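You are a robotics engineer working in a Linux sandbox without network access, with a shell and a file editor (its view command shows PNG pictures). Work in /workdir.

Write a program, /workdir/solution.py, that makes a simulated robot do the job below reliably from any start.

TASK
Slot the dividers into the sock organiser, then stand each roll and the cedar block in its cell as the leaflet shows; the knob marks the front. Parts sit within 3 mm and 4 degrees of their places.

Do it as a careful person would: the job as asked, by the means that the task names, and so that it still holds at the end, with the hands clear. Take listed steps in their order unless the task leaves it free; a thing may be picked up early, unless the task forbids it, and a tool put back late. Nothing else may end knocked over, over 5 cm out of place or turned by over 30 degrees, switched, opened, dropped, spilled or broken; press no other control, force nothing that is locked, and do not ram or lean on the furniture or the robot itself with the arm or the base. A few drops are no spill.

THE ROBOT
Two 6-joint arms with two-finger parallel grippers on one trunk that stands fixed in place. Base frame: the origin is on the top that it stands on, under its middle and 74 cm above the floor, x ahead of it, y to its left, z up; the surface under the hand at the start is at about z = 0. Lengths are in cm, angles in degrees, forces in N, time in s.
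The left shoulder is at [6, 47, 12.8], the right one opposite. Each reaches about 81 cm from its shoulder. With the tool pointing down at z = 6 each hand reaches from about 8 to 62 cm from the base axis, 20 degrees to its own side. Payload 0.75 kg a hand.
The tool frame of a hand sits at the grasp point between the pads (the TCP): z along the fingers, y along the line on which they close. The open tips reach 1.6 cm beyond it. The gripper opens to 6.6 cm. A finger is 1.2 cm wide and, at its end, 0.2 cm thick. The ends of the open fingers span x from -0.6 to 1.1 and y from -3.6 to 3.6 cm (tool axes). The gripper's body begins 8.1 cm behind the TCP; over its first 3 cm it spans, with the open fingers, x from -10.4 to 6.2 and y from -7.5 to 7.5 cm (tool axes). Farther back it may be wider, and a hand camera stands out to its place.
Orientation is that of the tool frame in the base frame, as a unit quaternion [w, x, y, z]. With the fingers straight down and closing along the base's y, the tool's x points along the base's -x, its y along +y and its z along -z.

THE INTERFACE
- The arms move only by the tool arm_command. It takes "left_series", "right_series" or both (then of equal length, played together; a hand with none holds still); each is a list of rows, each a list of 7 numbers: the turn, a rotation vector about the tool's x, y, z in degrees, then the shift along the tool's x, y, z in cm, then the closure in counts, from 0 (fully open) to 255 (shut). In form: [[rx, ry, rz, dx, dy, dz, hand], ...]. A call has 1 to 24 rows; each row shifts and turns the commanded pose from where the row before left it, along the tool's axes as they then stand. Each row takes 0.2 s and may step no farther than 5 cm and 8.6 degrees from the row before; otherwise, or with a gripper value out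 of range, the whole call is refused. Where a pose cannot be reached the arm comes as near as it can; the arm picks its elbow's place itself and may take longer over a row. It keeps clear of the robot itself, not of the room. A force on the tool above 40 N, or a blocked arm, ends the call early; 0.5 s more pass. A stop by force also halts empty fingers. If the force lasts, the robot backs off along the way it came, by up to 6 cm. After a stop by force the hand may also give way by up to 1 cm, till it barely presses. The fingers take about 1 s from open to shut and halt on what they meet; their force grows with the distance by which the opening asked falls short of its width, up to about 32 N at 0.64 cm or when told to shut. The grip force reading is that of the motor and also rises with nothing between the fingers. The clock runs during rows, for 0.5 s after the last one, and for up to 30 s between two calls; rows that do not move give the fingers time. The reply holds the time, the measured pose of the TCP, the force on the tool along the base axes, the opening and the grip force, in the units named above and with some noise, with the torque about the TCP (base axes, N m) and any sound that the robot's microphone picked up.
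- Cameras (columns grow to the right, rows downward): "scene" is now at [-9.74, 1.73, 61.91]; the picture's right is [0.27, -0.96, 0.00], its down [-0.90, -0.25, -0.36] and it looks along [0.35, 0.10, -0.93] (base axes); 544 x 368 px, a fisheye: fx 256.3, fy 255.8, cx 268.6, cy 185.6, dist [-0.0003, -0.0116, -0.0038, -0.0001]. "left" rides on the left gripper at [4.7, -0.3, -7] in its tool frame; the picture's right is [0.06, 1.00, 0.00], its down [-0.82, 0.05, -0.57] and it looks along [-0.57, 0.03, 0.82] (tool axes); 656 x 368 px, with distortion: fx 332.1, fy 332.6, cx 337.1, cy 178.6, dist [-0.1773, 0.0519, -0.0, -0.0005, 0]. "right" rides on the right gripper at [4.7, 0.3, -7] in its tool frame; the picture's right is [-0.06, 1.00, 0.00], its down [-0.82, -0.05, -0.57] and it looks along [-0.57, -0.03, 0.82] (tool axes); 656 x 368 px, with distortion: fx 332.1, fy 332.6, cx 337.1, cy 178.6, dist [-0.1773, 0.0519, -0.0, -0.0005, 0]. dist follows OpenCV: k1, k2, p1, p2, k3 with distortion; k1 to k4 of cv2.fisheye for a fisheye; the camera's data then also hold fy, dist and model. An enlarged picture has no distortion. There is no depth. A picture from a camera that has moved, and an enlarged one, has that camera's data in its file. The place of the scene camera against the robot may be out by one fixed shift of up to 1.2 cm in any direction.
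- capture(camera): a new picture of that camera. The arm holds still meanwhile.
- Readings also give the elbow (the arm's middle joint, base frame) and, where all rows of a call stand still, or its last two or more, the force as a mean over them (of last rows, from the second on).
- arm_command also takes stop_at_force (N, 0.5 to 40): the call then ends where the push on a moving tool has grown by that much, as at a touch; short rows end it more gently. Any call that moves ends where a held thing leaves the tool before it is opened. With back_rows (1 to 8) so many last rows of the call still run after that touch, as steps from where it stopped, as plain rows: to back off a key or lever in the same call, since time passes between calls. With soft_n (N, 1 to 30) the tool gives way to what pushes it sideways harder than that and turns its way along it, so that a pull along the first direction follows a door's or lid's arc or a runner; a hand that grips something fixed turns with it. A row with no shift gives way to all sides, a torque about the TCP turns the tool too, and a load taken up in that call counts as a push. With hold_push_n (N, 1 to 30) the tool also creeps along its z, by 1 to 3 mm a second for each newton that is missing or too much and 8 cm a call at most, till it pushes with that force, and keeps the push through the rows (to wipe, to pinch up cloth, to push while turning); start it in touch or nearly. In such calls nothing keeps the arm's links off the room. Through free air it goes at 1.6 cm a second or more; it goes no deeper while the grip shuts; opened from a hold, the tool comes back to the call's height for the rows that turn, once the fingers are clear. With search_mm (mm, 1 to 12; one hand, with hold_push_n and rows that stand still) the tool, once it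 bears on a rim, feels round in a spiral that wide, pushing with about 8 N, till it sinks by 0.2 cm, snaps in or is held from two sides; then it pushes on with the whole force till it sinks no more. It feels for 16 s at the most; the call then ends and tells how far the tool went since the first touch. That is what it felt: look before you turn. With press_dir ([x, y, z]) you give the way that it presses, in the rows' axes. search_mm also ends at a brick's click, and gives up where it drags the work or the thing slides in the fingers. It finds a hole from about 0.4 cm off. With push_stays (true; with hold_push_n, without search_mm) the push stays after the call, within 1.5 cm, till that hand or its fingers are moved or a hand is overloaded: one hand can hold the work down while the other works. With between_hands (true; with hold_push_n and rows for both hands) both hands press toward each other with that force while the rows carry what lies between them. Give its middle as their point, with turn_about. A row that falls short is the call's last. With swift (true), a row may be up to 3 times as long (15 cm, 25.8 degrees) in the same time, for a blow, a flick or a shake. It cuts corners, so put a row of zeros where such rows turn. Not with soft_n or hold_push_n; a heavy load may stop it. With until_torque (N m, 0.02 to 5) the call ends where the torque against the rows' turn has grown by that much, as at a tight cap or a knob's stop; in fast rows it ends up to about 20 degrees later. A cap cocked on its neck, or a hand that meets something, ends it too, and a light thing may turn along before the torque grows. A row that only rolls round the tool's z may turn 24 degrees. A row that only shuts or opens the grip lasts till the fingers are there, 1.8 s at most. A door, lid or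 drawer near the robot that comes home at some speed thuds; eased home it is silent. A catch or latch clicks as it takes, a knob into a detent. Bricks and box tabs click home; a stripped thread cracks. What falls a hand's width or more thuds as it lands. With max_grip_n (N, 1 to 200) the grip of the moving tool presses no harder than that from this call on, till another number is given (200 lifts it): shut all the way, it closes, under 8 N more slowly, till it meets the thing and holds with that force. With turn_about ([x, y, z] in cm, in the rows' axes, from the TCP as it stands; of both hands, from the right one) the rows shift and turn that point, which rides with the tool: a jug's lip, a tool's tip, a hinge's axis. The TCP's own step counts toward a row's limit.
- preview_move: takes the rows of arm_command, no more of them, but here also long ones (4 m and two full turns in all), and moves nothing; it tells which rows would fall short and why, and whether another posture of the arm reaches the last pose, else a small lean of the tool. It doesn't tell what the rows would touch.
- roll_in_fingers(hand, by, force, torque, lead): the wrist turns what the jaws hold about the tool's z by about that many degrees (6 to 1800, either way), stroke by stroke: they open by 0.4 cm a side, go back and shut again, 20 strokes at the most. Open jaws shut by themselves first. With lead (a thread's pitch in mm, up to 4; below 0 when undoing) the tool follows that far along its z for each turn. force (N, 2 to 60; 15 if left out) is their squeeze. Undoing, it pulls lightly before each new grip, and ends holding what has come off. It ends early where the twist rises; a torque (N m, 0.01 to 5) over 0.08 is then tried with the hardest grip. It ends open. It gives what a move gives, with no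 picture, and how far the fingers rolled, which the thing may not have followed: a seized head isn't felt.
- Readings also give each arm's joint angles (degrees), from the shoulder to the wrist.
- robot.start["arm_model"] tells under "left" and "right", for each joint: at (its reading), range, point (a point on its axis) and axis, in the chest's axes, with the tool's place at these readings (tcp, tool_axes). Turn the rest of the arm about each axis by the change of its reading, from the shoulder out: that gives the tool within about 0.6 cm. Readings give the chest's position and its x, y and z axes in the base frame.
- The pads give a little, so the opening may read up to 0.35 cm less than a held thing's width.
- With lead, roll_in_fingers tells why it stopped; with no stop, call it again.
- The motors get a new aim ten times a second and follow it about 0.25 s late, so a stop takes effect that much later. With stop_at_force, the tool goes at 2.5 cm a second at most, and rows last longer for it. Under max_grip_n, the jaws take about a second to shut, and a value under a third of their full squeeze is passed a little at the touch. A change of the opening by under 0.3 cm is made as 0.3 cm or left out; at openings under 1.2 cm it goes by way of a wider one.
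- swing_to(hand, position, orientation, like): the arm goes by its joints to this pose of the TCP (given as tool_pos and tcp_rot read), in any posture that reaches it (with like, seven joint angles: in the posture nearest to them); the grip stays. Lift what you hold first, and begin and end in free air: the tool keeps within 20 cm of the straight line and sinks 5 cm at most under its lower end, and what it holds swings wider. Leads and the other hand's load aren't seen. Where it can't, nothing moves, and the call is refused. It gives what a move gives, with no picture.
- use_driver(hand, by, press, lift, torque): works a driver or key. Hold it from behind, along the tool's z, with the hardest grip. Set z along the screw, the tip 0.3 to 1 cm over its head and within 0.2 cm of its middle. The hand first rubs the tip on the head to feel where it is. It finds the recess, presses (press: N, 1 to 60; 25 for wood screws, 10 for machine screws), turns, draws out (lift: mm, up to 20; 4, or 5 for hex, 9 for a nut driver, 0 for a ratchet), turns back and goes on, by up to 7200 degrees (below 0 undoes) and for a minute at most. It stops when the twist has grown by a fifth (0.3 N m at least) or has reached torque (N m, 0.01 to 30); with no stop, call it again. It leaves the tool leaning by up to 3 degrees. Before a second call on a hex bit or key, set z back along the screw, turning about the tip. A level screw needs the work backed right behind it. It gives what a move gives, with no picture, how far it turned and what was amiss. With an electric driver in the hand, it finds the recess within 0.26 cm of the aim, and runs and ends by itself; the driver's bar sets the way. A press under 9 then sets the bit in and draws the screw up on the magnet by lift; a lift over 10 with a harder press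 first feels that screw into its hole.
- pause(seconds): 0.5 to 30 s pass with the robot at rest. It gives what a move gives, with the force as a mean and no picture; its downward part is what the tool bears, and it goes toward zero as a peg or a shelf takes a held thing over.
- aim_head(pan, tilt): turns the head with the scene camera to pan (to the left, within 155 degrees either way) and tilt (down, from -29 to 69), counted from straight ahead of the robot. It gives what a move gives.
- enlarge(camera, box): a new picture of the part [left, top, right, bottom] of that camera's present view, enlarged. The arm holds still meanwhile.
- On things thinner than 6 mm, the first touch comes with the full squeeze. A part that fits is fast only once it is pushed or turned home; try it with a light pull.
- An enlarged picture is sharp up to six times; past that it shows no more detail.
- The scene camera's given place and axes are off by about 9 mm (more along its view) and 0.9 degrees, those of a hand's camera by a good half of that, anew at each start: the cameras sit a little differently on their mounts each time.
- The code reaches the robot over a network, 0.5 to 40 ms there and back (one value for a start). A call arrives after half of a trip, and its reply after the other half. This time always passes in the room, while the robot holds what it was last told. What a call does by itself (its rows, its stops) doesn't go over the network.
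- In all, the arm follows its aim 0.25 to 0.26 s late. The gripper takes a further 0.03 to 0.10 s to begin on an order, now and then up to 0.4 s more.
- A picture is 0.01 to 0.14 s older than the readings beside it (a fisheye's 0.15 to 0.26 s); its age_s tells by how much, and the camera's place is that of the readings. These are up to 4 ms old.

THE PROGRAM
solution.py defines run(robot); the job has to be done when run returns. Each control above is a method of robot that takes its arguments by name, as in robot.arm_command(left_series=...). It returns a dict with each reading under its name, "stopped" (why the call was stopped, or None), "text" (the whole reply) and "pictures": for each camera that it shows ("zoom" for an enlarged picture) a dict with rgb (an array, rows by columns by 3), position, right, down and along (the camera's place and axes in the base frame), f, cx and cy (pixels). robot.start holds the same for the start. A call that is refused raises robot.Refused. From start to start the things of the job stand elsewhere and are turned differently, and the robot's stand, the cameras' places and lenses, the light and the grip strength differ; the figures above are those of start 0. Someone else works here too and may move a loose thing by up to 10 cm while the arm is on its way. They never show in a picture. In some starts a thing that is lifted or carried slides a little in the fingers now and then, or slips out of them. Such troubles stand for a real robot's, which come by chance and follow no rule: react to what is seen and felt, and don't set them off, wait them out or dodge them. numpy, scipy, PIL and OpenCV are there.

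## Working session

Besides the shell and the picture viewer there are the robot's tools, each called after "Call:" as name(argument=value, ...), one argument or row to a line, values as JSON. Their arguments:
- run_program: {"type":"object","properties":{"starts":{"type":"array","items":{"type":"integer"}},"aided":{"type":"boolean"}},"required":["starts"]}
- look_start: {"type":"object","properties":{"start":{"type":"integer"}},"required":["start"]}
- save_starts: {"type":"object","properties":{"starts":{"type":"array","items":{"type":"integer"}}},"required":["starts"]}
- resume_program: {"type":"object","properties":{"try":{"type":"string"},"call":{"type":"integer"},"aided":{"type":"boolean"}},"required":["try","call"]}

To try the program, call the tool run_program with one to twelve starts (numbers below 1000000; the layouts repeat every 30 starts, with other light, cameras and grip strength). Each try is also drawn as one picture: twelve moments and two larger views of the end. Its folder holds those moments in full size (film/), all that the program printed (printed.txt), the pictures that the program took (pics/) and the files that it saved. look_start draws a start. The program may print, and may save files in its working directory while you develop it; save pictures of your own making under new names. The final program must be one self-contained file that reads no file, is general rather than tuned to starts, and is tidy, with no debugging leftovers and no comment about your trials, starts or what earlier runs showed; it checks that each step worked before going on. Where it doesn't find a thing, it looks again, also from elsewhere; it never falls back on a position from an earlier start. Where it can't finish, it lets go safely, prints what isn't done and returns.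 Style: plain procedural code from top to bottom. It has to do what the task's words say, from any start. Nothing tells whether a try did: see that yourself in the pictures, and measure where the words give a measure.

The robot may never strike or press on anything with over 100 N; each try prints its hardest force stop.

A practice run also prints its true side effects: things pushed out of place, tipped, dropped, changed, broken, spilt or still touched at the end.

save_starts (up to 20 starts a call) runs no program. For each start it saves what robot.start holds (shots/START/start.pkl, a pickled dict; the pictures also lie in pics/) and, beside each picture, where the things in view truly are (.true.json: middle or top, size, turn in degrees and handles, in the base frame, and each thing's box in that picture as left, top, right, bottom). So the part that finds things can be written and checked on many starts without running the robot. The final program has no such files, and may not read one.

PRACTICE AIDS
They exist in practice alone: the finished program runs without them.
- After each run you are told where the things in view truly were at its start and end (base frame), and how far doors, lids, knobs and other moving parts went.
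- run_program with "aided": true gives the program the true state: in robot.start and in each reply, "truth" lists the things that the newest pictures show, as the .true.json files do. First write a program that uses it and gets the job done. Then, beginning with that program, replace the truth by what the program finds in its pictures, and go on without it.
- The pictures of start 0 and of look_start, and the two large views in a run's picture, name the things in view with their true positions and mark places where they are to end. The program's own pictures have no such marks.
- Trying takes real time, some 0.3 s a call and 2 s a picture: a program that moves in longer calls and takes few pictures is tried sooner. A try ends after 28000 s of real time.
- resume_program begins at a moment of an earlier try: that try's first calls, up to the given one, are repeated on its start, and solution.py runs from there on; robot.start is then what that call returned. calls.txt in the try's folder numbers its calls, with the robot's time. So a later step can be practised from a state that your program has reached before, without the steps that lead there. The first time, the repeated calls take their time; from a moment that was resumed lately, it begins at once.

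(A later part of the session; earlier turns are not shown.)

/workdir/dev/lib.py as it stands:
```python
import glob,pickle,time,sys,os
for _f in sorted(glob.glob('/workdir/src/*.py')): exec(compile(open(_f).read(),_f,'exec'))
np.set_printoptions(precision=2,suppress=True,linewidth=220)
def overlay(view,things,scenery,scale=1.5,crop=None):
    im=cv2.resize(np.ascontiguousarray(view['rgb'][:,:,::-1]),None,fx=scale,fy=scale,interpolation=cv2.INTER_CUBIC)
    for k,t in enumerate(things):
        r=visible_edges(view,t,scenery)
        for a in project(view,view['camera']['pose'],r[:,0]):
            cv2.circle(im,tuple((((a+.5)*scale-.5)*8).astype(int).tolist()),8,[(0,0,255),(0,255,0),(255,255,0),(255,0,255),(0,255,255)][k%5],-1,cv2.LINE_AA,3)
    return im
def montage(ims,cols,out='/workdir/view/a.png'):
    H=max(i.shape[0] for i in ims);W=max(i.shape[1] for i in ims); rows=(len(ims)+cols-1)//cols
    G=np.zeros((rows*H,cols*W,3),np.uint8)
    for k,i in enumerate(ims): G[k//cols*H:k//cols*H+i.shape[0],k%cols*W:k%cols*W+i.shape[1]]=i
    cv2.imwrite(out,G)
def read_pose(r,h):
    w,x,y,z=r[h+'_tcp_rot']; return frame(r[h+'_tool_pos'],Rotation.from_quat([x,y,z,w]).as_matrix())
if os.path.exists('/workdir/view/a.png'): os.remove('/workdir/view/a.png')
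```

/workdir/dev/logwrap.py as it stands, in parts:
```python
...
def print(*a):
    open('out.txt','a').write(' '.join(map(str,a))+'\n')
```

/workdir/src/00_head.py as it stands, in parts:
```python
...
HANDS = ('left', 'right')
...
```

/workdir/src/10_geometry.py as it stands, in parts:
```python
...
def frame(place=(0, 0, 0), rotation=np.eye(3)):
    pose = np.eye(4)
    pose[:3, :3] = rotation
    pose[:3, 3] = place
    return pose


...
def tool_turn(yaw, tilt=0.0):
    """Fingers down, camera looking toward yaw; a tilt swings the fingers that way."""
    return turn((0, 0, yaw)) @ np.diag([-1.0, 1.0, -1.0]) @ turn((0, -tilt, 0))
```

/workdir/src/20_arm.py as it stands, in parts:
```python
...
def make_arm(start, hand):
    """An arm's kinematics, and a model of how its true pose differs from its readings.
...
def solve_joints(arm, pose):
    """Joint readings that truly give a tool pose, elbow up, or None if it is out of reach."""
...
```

View /workdir/start0/pics/000_scene.png

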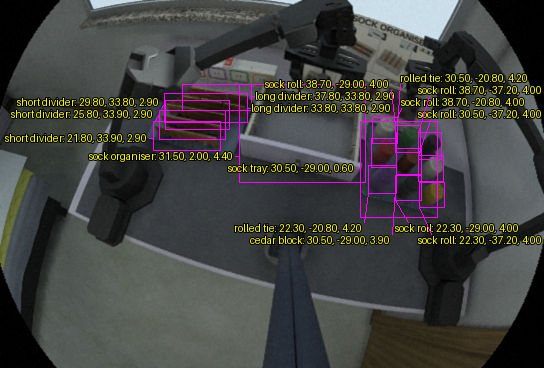

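```bash
cd /workdir && ls shots/0 shots/0/pics runs/015_start3 | head -80; cat shots/0/pics/*scene.true.json | head -c 3500; echo; cat runs/015_start3/out.txt | head -60
```

```text
runs/015_start3:
calls.txt
film
film.png
fit001_0.jpg
fit002_0.jpg
fit003_0.jpg
fit004_0.jpg
fit005_0.jpg
fit006_0.jpg
fit007_0.jpg
fit007_1.jpg
fit008_0.jpg
fit008_1.jpg
fit009_0.jpg
fit009_1.jpg
fit010_0.jpg
fit010_1.jpg
fit011_0.jpg
fit011_1.jpg
fit012_0.jpg
fit012_1.jpg
fit013_0.jpg
fit013_1.jpg
fit014_0.jpg
fit014_1.jpg
fit015_0.jpg
fit015_1.jpg
fit016_0.jpg
fit016_1.jpg
fit017_0.jpg
fit017_1.jpg
fit018_0.jpg
fit018_1.jpg
fit019_0.jpg
fit019_1.jpg
fit020_0.jpg
fit020_1.jpg
fit021_0.jpg
fit021_1.jpg
fit022_0.jpg
fit022_1.jpg
fit023_0.jpg
fit023_1.jpg
fit024_0.jpg
fit024_1.jpg
fit025_0.jpg
fit025_1.jpg
fit026_0.jpg
fit026_1.jpg
fit027_0.jpg
fit027_1.jpg
fit028_0.jpg
fit028_1.jpg
fit029_0.jpg
fit029_1.jpg
fit030_0.jpg
fit030_1.jpg
fit031_0.jpg
fit031_1.jpg
fit032_0.jpg
fit032_1.jpg
fit033_0.jpg
fit033_1.jpg
fit034_0.jpg
fit034_1.jpg
fit035_0.jpg
fit035_1.jpg
fit036_0.jpg
fit036_1.jpg
fit037_0.jpg
fit037_1.jpg
fit038_0.jpg
fit038_1.jpg
fit039_0.jpg
fit039_1.jpg
fit040_0.jpg
fit040_1.jpg
fit041_0.jpg
fit041_1.jpg
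{"time_s": 0.0, "things": [{"name": "sock organiser", "centre": [31.5, 2.0, 4.4], "size": [30.6, 24.4, 8.8], "yaw": -90.0, "tilt": 0, "foot_top_z": [0.0, 8.8], "box": [239, 84, 365, 182]}, {"name": "long divider", "centre": [37.8, 33.8, 2.9], "size": [27.8, 0.4, 5.0], "yaw": -90.0, "tilt": 0, "foot_top_z": [0.4, 5.4], "box": [182, 84, 251, 110]}, {"name": "long divider", "centre": [33.8, 33.8, 2.9], "size": [27.8, 0.4, 5.0], "yaw": -90.0, "tilt": 0, "foot_top_z": [0.4, 5.4], "box": [164, 93, 247, 122]}, {"name": "short divider", "centre": [29.8, 33.8, 2.9], "size": [19.8, 0.4, 5.0], "yaw": -90.0, "tilt": 0, "foot_top_z": [0.4, 5.4], "box": [165, 100, 229, 129]}, {"name": "short divider", "centre": [25.8, 33.9, 2.9], "size": [19.8, 0.4, 5.0], "yaw": -90.0, "tilt": 0, "foot_top_z": [0.4, 5.4], "box": [159, 110, 225, 139]}, {"name": "short divider", "centre": [21.8, 33.9, 2.9], "size": [19.8, 0.4, 5.0], "yaw": -90.0, "tilt": 0, "foot_top_z": [0.4, 5.4], "box": [153, 121, 220, 150]}, {"name": "sock roll", "centre": [30.5, -37.2, 4.0], "size": [5.1, 5.1, 7.2], "yaw": -90.0, "tilt": 0, "foot_top_z": [0.4, 7.6], "box": [418, 155, 443, 181]}, {"name": "sock roll", "centre": [38.7, -20.8, 4.0], "size": [5.1, 5.1, 7.2], "yaw": -90.0, "tilt": 0, "foot_top_z": [0.4, 7.6], "box": [372, 117, 397, 143]}, {"name": "sock roll", "centre": [22.3, -29.0, 4.0], "size": [5.1, 5.1, 7.2], "yaw": -90.0, "tilt": 0, "foot_top_z": [0.4, 7.6], "box": [395, 175, 421, 200]}, {"name": "sock roll", "centre": [38.7, -37.2, 4.0], "size": [5.1, 5.1, 7.2], "yaw": -90.0, "tilt": 0, "foot_top_z": [0.4, 7.6], "box": [418, 132, 441, 159]}, {"name": "sock roll", "centre": [38.7, -29.0, 4.0], "size": [5.1, 5.1, 7.2], "yaw": -90.0, "tilt": 0, "foot_top_z": [0.4, 7.6], "box": [395, 125, 420, 152]}, {"name": "sock roll",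 "centre": [22.3, -37.2, 4.0], "size": [5.1, 5.1, 7.2], "yaw": -90.0, "tilt": 0, "foot_top_z": [0.4, 7.6], "box": [419, 182, 444, 207]}, {"name": "rolled tie", "centre": [30.5, -20.8, 4.2], "size": [5.1, 5.1, 7.6], "yaw": -90.0, "tilt": 0, "foot_top_z": [0.4, 8.0], "box": [371, 138, 396, 167]}, {"name": "rolled tie", "centre": [22.3, -20.8, 4.2], "size": [5.1, 5.1, 7.6], "yaw": -90.0, "tilt": 0, "foot_top_z": [0.4, 8.0], "box": [368, 165, 396, 193]}, {"name": "cedar block", "centre": [30.5, -29.0, 3.9], "size": [4.7, 4.7, 7.0], "yaw": -90.0, "tilt": 0, "foot_top_z": [0.4, 7.4], "box": [396, 148, 421, 174]}, {"name": "sock tray", "centre": [30.5, -29.0, 0.6], "size": [25.0, 25.0, 1.2], "yaw": -90.0, "tilt": 0, "foot_top_z": [0.0, 1.2], "box": [360, 121, 437, 217]}]}
None
None
  fit1 org:731/0.82 | org[-1.91  0.2   0.    0.    0.    0.62] cam[ 0.17 -0.02 -0.57  0.41  0.92 -0.03]
  fit2 lon:172/0.80 lon:182/0.79 sho:163/0.81 sho:163/0.83 sho:163/0.68 | lon[-0.18  0.05  0.    0.    0.    0.67] lon[0.06 0.04 0.   0.   0.   0.64] sho[-0.08  0.03  0.    0.    0.    0.59]
  fit3 whi:54/0.57 whi:48/0.47 bla:54/0.64 bla:54/0.45 gre:52/0.55 yel:54/0.62 ced:54/0.85 pur:54/0.28 red:50/0.58 | whi[-0.07 -0.09  0.    0.    0.   -0.  ] whi[-0.1  -0.01  0.    0.    0.    0.  ] bla[-0.2   0.05  0.    0.    0.    0.  ]
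long est [ 6.79 32.68  2.9 ] yaw -88.0 lean 0.0 | true [ 6.9 32.7  2.9] yaw -88.0 tilt 0 org [36.5, 2.0] -90.0 0.76
long est [ 2.82 32.42  2.9 ] yaw -88.0 lean 0.0 | true [ 2.9 32.5  2.9] yaw -88.0 tilt 0 org [36.5, 2.0] -90.0 0.75
short est [-5.13 32.19  2.9 ] yaw -88.0 lean 0.0 | true [-5.1 32.3  2.9] yaw -88.0 tilt 0 org [36.5, 2.0] -90.0 0.85
short est [-9.11 32.05  2.9 ] yaw -88.1 lean 0.0 | true [-9.1 32.1  2.9] yaw -88.0 tilt 0 org [36.5, 2.0] -90.0 0.8
short est [-1.15 32.33  2.9 ] yaw -88.1 lean 0.0 | true [-1.1 32.4  2.9] yaw -88.0 tilt 0 org [36.5, 2.0] -90.0 0.75
white est [ -1.99 -39.37   4.  ] yaw -0.6 lean 0.0 | true [ -2.2 -39.2   4. ] yaw -90.0 tilt 0 org [36.5, 2.0] -90.0 0.68
white est [  6.26 -22.88   4.  ] yaw -0.6 lean 0.0 | true [  6.  -22.8   4. ] yaw -90.0 tilt 0 org [36.5, 2.0] -90.0 0.57
black est [  5.69 -39.01   4.  ] yaw -0.6 lean 0.0 | true [  6.  -39.2   4. ] yaw -90.0 tilt 0 org [36.5, 2.0] -90.0 0.91
black est [-10.73 -30.74   4.  ] yaw -0.6 lean 0.0 | true [-10.4 -31.    4. ] yaw -90.0 tilt 0 org [36.5, 2.0] -90.0 0.67
green est [  6.1  -31.09   4.  ] yaw -0.6 lean 0.0 | true [  6. -31.   4.] yaw -90.0 tilt 0 org [36.5, 2.0] -90.0 0.75
yellow est [-10.29 -39.35   4.  ] yaw -0.6 lean 0.0 | true [-10.4 -39.2   4. ] yaw -90.0 tilt 0 org [36.5, 2.0] -90.0 0.94
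cedar est [ -2.17 -31.01   3.9 ] yaw -0.6 lean 0.0 | true [ -2.2 -31.    3.9] yaw -90.0 tilt 0 org [36.5, 2.0] -90.0 0.95
purple est [-10.59 -22.64   4.2 ] yaw -0.6 lean 0.0 | true [-10.4 -22.8   4.2] yaw -90.0 tilt 0 org [36.5, 2.0] -90.0 0.62
red est [ -2.47 -22.69   4.2 ] yaw -0.6 lean 0.0 | true [ -2.2 -22.8   4.2] yaw -90.0 tilt 0 org [36.5, 2.0] -90.0 0.84
None
  fit4 lef:48/0.88 | cam[-0.02  0.37  0.17  0.16 -0.11 -0.16]
  fit5 org:396/0.76 | lef[-2.    0.8  -0.03 -1.29  4.2  -1.32]
None
  fit6 org:534/0.81 | lef[-0.1   0.25  0.07  0.16  0.24  0.02]
  fit7 lon:256/0.83 lon:259/0.83 sho:221/0.77 sho:169/0.85 sho:216/0.76 | lef[-0.52  0.14  0.05 -0.12 -0.15  0.02] lon[ 0.09 -0.   -0.1  -0.1  -0.03 -0.11] lon[ 0.04  0.09 -0.06 -0.01  0.03  0.02]
long est [ 6.87 32.67  2.8 ] yaw -88.1 lean 0.1 | true [ 6.9 32.7  2.9] yaw -88.0 tilt 0 org [36.5, 2.0] -90.0
None at grasp [ 0.12  0.01  0.19  0.06 -0.12  0.11]
width 0.28 [ 0.08 -0.    0.03  0.1   0.06 -0.21]
None [-0.1 -0.1 -7.3]
  fit8 lon:276/0.79 | lef[ 0.02 -0.   -0.02 -0.01  0.02 -0.08] lon[ 0.04 -0.04 -0.14 -0.34 -0.41  0.24]
long est [ 6.85 32.6  11.64] yaw -87.8 lean 1.1 | true [ 6.8 32.7 11.9] yaw -88.0 tilt 1 org [36.5, 2.0] -90.0
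None
  fit9 org:628/0.80 lon:227/0.86 | lef[ 0.12  0.01 -0.04  0.09  0.12  0.06] lon[ 0.14 -0.01  0.25  0.72 -0.01  0.08] org[-0.01 -0.    0.    0.    0.    0.01]
  fit10 org:656/0.79 lon:219/0.86 | lef[-0.    0.02 -0.03  0.1  -0.01  0.07] lon[ 0.    0.03 -0.05  0.03  0.01  0.08] org[ 0. -0.  0.  0.  0. -0.]
  fit11 org:667/0.77 lon:209/0.87 | lef[ 0.01  0.01  0.    0.11 -0.02  0.04] lon[ 0.01  0.01 -0.03  0.12 -0.09 -0.  ] org[-0. -0.  0.  0.  0.  0.]
T (0, 0, 0) 9 5 hover [0.02 0.04 5.52 0.01 0.04 5.51] arm [-0.08 -0.05  0.14] seen [-0.07  0.15  3.94 -0.04  0.15  3.7 ] pivot [0.01]
  fit12 org:647/0.80 lon:221/0.86 | lef[-0.    0.   -0.    0.03  0.04  0.04] lon[ 0.01  0.01 -0.01 -0.05  0.03  0.1 ] org[-0.  0.  0.  0.  0.  0.]
  fit13 org:649/0.80 lon:221/0.85 | lef[ 0.01  0.01 -0.03  0.05  0.01  0.05] lon[ 0.01  0.01 -0.05  0.07  0.08  0.04] org[-0.  0.  0.  0.  0. -0.]
  fit14 org:664/0.77 lon:208/0.88 | lef[ 0.02  0.01 -0.01  0.09 -0.    0.02] lon[ 0.03 -0.   -0.02  0.05  0.05  0.01] org[-0.  0.  0.  0.  0.  0.]
T (0, 0, 0) 14 8 hover [ 0.01 -0.1   5.75 -0.03 -0.1   5.79] arm [-0.    0.02 -0.07] seen [ 0.02 -0.07  3.89  0.04 -0.07  3.97] pivot [-0.04]
  fit15 org:653/0.79 lon:221/0.86 | lef[-0.01  0.01  0.    0.06  0.08  0.02] lon[-0.01  0.01  0.05  0.03  0.01  0.04] org[ 0. -0.  0.  0.  0. -0.]
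  fit16 org:658/0.80 lon:220/0.86 | lef[ 0.01 -0.   -0.03  0.01 -0.03  0.04] lon[ 0.01 -0.01 -0.08  0.09  0.02  0.02] org[-0.  0.  0.  0.  0.  0.]
  fit17 org:666/0.78 lon:212/0.87 | lef[ 0.02  0.    0.01  0.06 -0.01  0.02] lon[ 0.02 -0.    0.02  0.14  0.03  0.03] org[0. 0. 0. 0. 0. 0.]
T (0, 0, 0) 6 4 hover [0.04 0.03 5.51 0.07 0.03 5.46] arm [-0.06 -0.    0.02] seen [-0.04  0.02  4.03  0.03  0.02  4.01] pivot [0.08]
  fit18 org:643/0.81 lon:221/0.86 | lef[-0.    0.01  0.    0.    0.    0.03] lon[ 0.    0.02  0.   -0.12 -0.2   0.1 ] org[-0.03  0.04  0.    0.    0.    0.01]
  fit19 org:659/0.79 lon:221/0.86 | lef[-0.01 -0.   -0.01  0.02  0.03  0.02] lon[-0.02 -0.01 -0.03  0.07  0.14 -0.02] org[-0.  0.  0.  0.  0. -0.]
  fit20 org:666/0.77 lon:209/0.87 | lef[ 0.03  0.   -0.01  0.06 -0.02  0.02] lon[ 0.03 -0.    0.05 -0.95 -0.08  0.  ] org[-0. -0.  0.  0.  0.  0.]
T (0, 0, 0) 14 7 hover [-0.02  0.04  5.51  0.02  0.04  5.47] arm [-0.09 -0.05  0.14] seen [-0.06  0.09  3.89 -0.02  0.09  4.25] pivot [-1.01]
  fit21 org:650/0.80 lon:222/0.86 | lef[ 0.01 -0.   -0.01  0.02  0.03  0.04] lon[ 0.01 -0.01  0.02 -0.11 -0.05  0.07] org[-0.07  0.08  0.    0.    0.    0.05]
  fit22 org:653/0.81 lon:221/0.86 | lef[-0.03 -0.01  0.01 -0.01  0.03 -0.01] lon[-0.04 -0.01 -0.02  0.02  0.12 -0.02] org[-0.01 -0.    0.    0.    0.    0.01]
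  fit23 org:667/0.78 lon:210/0.87 | lef[ 0.03  0.   -0.02  0.05 -0.    0.02] lon[ 0.03  0.02 -0.02  0.04  0.12 -0.08] org[-0. -0.  0.  0.  0. -0.]
T (0, 0.1, 0) 3 5 hover [-0.03  0.08  5.56 -0.12  0.08  5.45] arm [0.01 0.07 0.08] seen [0.05 0.1  4.18 0.08 0.1  4.25] pivot [-0.01]
  fit24 org:650/0.79 lon:222/0.87 | lef[-0.01  0.    0.03  0.02  0.02  0.03] lon[ 0.    0.    0.07 -0.15 -0.2   0.1 ] org[-0.07  0.1   0.    0.    0.    0.07]
  fit25 org:657/0.78 lon:221/0.87 | lef[-0.01 -0.01 -0.    0.01  0.02  0.05] lon[-0.   -0.01 -0.02  0.02  0.14  0.05] org[-0.02 -0.01  0.    0.    0.    0.01]
  fit26 org:666/0.76 lon:210/0.87 | lef[ 0.02 -0.    0.    0.04 -0.02  0.01] lon[ 0.02 -0.01 -0.03  0.41 -0.14  0.01] org[-0.01  0.01  0.    0.    0.   -0.  ]
T (0, 0.2, 0) 11 8 hover [ 0.01  0.2   5.55 -0.03  0.2   5.54] arm [-0.09 -0.04  0.14] seen [-0.06  0.14  4.14 -0.01  0.14  3.87] pivot [0.36]
  fit27 org:650/0.78 lon:220/0.86 | lef[ 0.01 -0.01 -0.01 -0.02  0.02  0.01] lon[ 0.01 -0.02  0.03 -0.34  0.01  0.01] org[-0.12  0.17  0.    0.    0.    0.07]
  fit28 org:662/0.79 lon:218/0.86 | lef[ 0.01  0.02 -0.02  0.02  0.    0.01] lon[ 0.01  0.03 -0.03 -0.06  0.11  0.01] org[0.02 0.02 0.   0.   0.   0.  ]
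  fit29 org:673/0.75 lon:231/0.89 | lef[-0.01  0.01  0.01  0.07  0.05  0.02] lon[-0.02  0.08 -0.39  6.14  0.22 -0.07] org[-0.02 -0.02  0.    0.    0.   -0.  ]
T (0, 0.3, 0) 8 9 hover [0.03 0.3  5.56 0.04 0.3  5.61] arm [-0.03  0.06  0.21] seen [-0.01  0.5   5.2   0.04  0.66  2.23] pivot [6.08]
```

```bash
cd /workdir && cat dev/grid.py; ls runs/015_start3/pics | head -12; ls runs/015_start3/film; python dev/grid.py view/a.png 2 1.0 runs/015_start3/fit010_0.jpg runs/015_start3/fit010_1.jpg runs/015_start3/fit007_0.jpg runs/015_start3/fit003_0.jpg
```

```text
import sys,cv2,numpy as np
out=sys.argv[1]; cols=int(sys.argv[2]); sc=float(sys.argv[3]); fs=sys.argv[4:]
import os
if os.path.exists(out): os.remove(out)
ims=[cv2.imread(f) for f in fs]
ims=[cv2.resize(i,None,fx=sc,fy=sc,interpolation=cv2.INTER_CUBIC if sc>1 else cv2.INTER_AREA) for i in ims]
H=max(i.shape[0] for i in ims);W=max(i.shape[1] for i in ims)
rows=(len(ims)+cols-1)//cols
G=np.zeros((rows*H,cols*W,3),np.uint8)
for k,i in enumerate(ims):
    cv2.putText(i,fs[k].split('/')[-1][:-4],(4,14),0,0.45,(0,255,255),1)
    G[k//cols*H:k//cols*H+i.shape[0],k%cols*W:k%cols*W+i.shape[1]]=i
cv2.imwrite(out,G)
000_left.json
000_left.png
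000_right.json
000_right.png
000_scene.json
000_scene.png
008_scene.json
008_scene.png
009_zoom.json
009_zoom.png
010_zoom.json
010_zoom.png
00_0s.png
01_11s.png
02_34s.png
03_53s.png
04_78s.png
05_95s.png
06_119s.png
07_141s.png
08_176s.png
09_208s.png
10_258s.png
11_297s.png
```

View /workdir/view/a.png

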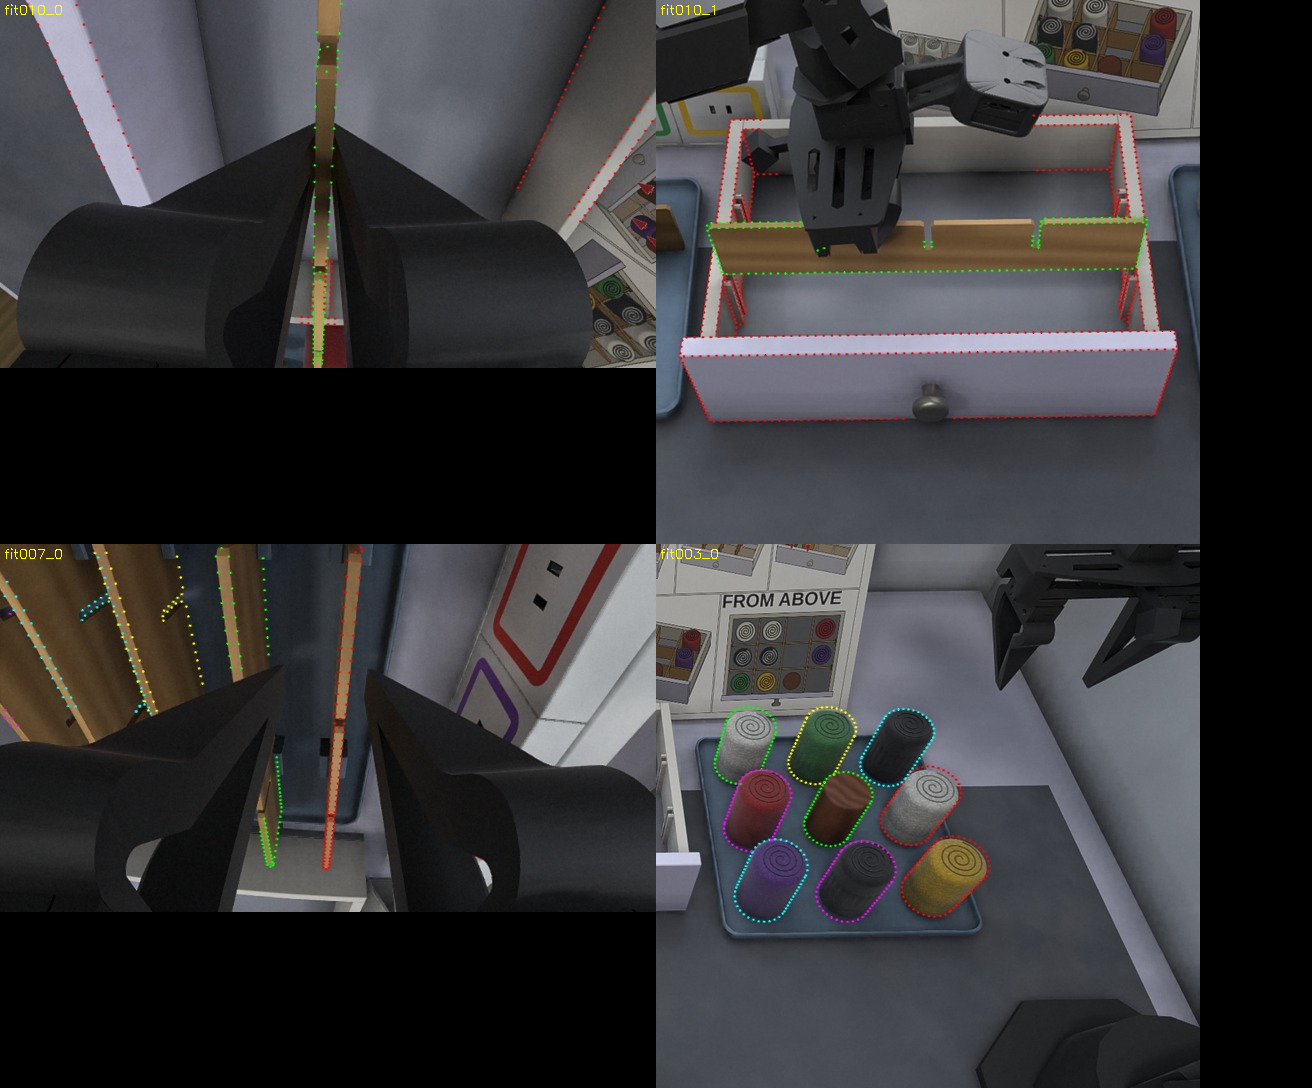

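```bash
cd /workdir && cat > dev/an9.py <<'E'
exec(open('dev/lib.py').read())
s=pickle.load(open('shots/0/start.pkl','rb'))
a=make_arm(s,'left'); print(a['range'],a['points'],a['axes'],a['tool'],sep='\n')
import json
for i in range(30):
    T=json.load(open(glob.glob(f'shots/{i}/pics/*scene.true.json')[0]))['things']
    o=[t for t in T if t['name']=='sock organiser'][0]; tr=[t for t in T if t['name']=='sock tray']; L=[t for t in T if t['name']=='long divider']
    print(i,o['centre'][:2],[t['centre'][:2]+[t['yaw']] for t in tr],[t['centre'][:2]+[t['yaw']] for t in L[:1]],set(t['name'] for t in T)-{'sock organiser','sock tray','long divider','short divider','sock roll','rolled tie','cedar block'} or '')
E
python dev/an9.py; python dev/grid.py view/a.png 1 1.5 runs/015_start3/pics/012_zoom.png; ls runs/015_start3/pics | grep zoom.png | head
```

```text
[[-175.  175.]
 [-104.   70.]
 [   2.  178.]
 [-175.  175.]
 [-105.  126.]
 [-175.  175.]]
[[ 5.99 46.99  8.01]
 [ 5.99 46.99 12.81]
 [16.16 26.75 33.37]
 [24.68  9.8  39.69]
 [28.94  1.32 42.85]
 [28.85  1.47 32.38]]
[[ 0.    0.   -1.  ]
 [ 0.89  0.45  0.  ]
 [ 0.89  0.45  0.  ]
 [-0.43  0.85 -0.32]
 [ 0.89  0.45 -0.  ]
 [ 0.01 -0.01  1.  ]]
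[[-1.    0.01 -0.01 28.78]
 [ 0.01  1.    0.01  1.61]
 [ 0.01  0.01 -1.   22.88]
 [ 0.    0.    0.    1.  ]]
0 [31.5, 2.0] [[30.5, -29.0, -90.0]] [[37.8, 33.8, -90.0]] 
1 [31.2, -1.8] [[30.5, -34.0, -90.0]] [[38.0, 30.0, -90.0]] 
2 [36.5, -8.0] [] [[43.0, 25.0, -90.0]] {'divider tray'}
3 [36.5, 2.0] [[35.5, -29.0, -90.0]] [[44.6, 34.7, -88.0]] 
4 [36.5, 2.0] [[35.5, -29.0, -90.0]] [[43.9, 34.9, -88.0]] 
5 [36.5, 2.0] [[35.5, -29.0, -90.0]] [[43.0, 35.0, -90.0]] 
6 [31.5, 2.0] [] [[38.0, 35.0, -90.0]] {'organiser leaflet'}
7 [36.5, 2.0] [[35.5, -29.0, -90.0]] [[43.0, 35.0, -90.0]] 
8 [36.5, 2.0] [] [[43.8, 34.3, -88.0]] {'socket bar switch'}
9 [36.7, 2.6] [[35.5, -29.0, -90.0]] [[43.7, 34.7, -89.0]] 
10 [31.5, 2.0] [[30.5, -29.0, -90.0]] [[38.0, 35.0, -90.0]] 
11 [36.5, -3.0] [[35.5, -34.0, -90.0]] [[43.2, 29.5, -87.0]] 
12 [36.5, 2.0] [[35.5, -29.0, -90.0]] [[44.7, 34.2, -88.0]] 
13 [36.5, 2.0] [[35.5, -29.0, -90.0]] [[43.0, 35.0, -90.0]] 
14 [31.5, -3.0] [] [[38.0, 30.0, -90.0]] {'socket bar switch'}
15 [36.5, 2.0] [[35.5, -29.0, -90.0]] [[43.0, 35.0, -90.0]] 
16 [36.5, 2.0] [[35.5, -29.0, -90.0]] [[43.0, 35.0, -90.0]] 
17 [36.5, 2.0] [[35.5, -29.0, -90.0]] [[43.8, 34.4, -88.0]] 
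18 [36.6, 2.6] [[35.5, -29.0, -90.0]] [[43.0, 35.0, -90.0]] 
19 [31.5, -3.0] [[30.5, -34.0, -90.0]] [[38.0, 30.0, -90.0]] 
20 [31.5, 2.0] [[30.5, -29.0, -90.0]] [[38.0, 35.0, -90.0]] 
21 [36.5, 2.0] [[35.5, -29.0, -90.0]] [[43.8, 34.1, -90.0]] 
22 [36.5, 2.0] [[35.5, -29.0, -90.0]] [[44.6, 33.9, -90.0]] 
23 [31.6, 1.8] [[30.5, -29.0, -90.0]] [[39.5, 33.8, -91.0]] 
24 [36.5, 2.0] [[35.5, -29.0, -90.0]] [[43.0, 35.0, -90.0]] 
25 [36.5, 2.0] [[35.5, -29.0, -90.0]] [[43.0, 35.0, -90.0]] 
26 [31.5, 2.0] [[30.5, -29.0, -90.0]] [[38.0, 35.0, -90.0]] 
27 [36.5, 2.0] [[35.5, -29.0, -90.0]] [[43.0, 35.0, -90.0]] 
28 [31.5, 2.0] [[30.1, -29.2, -90.0]] [[38.0, 35.0, -90.0]] 
29 [36.6, 0.8] [[35.5, -29.0, -90.0]] [[45.0, 33.1, -94.0]] 
009_zoom.png
010_zoom.png
011_zoom.png
012_zoom.png
025_zoom.png
033_zoom.png
037_zoom.png
049_zoom.png
058_zoom.png
062_zoom.png
```

View /workdir/view/a.png

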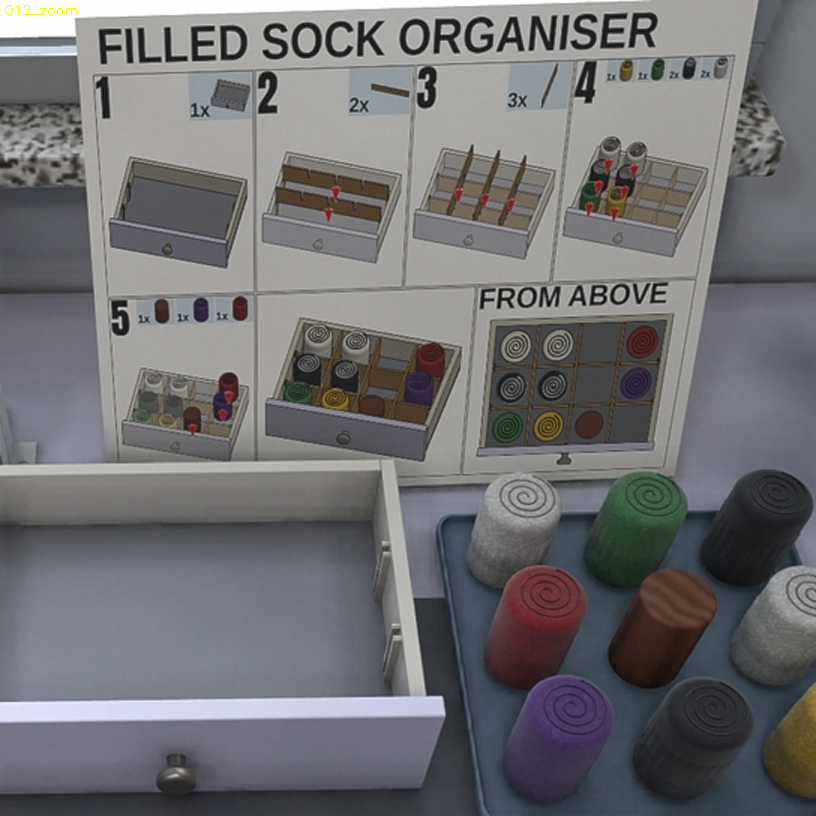

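```bash
cd /workdir && cat > dev/an9.py <<'E'
exec(open('dev/lib.py').read())
import json
seen=set()
for i in range(30):
  for f in glob.glob(f'shots/{i}/pics/*.true.json'):
    T=json.load(open(f))['things']
    for t in T:
        if t['name'] not in {'sock organiser','sock tray','long divider','short divider','sock roll','rolled tie','cedar block'} and (i,t['name']) not in seen:
            seen.add((i,t['name'])); 
            if i in (0,2,6,8,14,3): print(i,{k:v for k,v in t.items() if k!='box'})
s=pickle.load(open('shots/0/start.pkl','rb'))
a=make_arm(s,'left')
t=time.time()
for k in range(100): solve_joints(a,frame((35,5,10),tool_turn(k)))
print((time.time()-t)/100)
for h in HANDS:
  a=make_arm(s,h)
  for yaw in range(-180,180,30):
    q=solve_joints(a,frame((35,5 if h=='left' else -5,10),tool_turn(yaw))); print(h,yaw,q)
E
python dev/an9.py
```

```text
2 {'name': 'divider tray', 'centre': [35.0, 25.0, 1.0], 'size': [29.6, 21.0, 2.0], 'yaw': -90.0, 'tilt': 0, 'foot_top_z': [0.0, 2.0]}
6 {'name': 'organiser leaflet', 'centre': [55.8, -12.5, 13.3], 'size': [42.0, 19.3, 26.5], 'yaw': -89.0, 'tilt': 0, 'foot_top_z': [0.0, 26.5]}
8 {'name': 'socket bar switch', 'centre': [53.9, 29.8, 8.1], 'moves': 'turns', 'axis': [0.0, 1.0, 0.0], 'pivot': [53.9, 29.8, 7.9], 'now': -6.0, 'shut_open': [-6.0, 6.0]}
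14 {'name': 'socket bar switch', 'centre': [48.9, 24.8, 8.1], 'moves': 'turns', 'axis': [0.0, 1.0, 0.0], 'pivot': [48.9, 24.8, 7.9], 'now': -6.0, 'shut_open': [-6.0, 6.0]}
0.001206350326538086
left -180 [  55.36   33.18   65.81   -0.05   80.98 -124.67]
left -150 [ 55.36  33.19  65.8   -0.06  81.01 -94.67]
left -120 [ 55.36  33.2   65.78  -0.05  81.04 -64.67]
left -90 [ 55.36  33.21  65.76  -0.04  81.06 -34.67]
left -60 [55.36 33.22 65.76 -0.01 81.08 -4.68]
left -30 [55.35 33.22 65.76  0.01 81.07 25.31]
left 0 [55.35 33.21 65.77  0.03 81.05 55.3 ]
left 30 [55.35 33.2  65.79  0.04 81.02 85.3 ]
left 60 [ 55.35  33.19  65.8    0.03  80.99 115.3 ]
left 90 [ 55.35  33.18  65.82   0.02  80.96 145.31]
left 120 None
left 150 [  55.36   33.18   65.82   -0.03   80.96 -154.68]
right -180 [  55.39   33.18   65.81   -0.04   80.98 -124.65]
right -150 [  55.38   33.18   65.82   -0.02   80.96 -154.66]
right -120 None
right -90 [ 55.37  33.19  65.8    0.03  80.98 145.31]
right -60 [ 55.36  33.21  65.77   0.04  81.01 115.31]
right -30 [55.36 33.23 65.74  0.05 81.05 85.31]
right 0 [55.37 33.24 65.71  0.04 81.08 55.31]
right 30 [55.38 33.25 65.69  0.02 81.1  25.33]
right 60 [55.39 33.25 65.7  -0.01 81.11 -4.66]
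right 90 [ 55.39  33.24  65.72  -0.03  81.09 -34.65]
right 120 [ 55.4   33.22  65.75  -0.04  81.06 -64.64]
right 150 [ 55.4   33.2   65.78  -0.05  81.02 -94.64]
```

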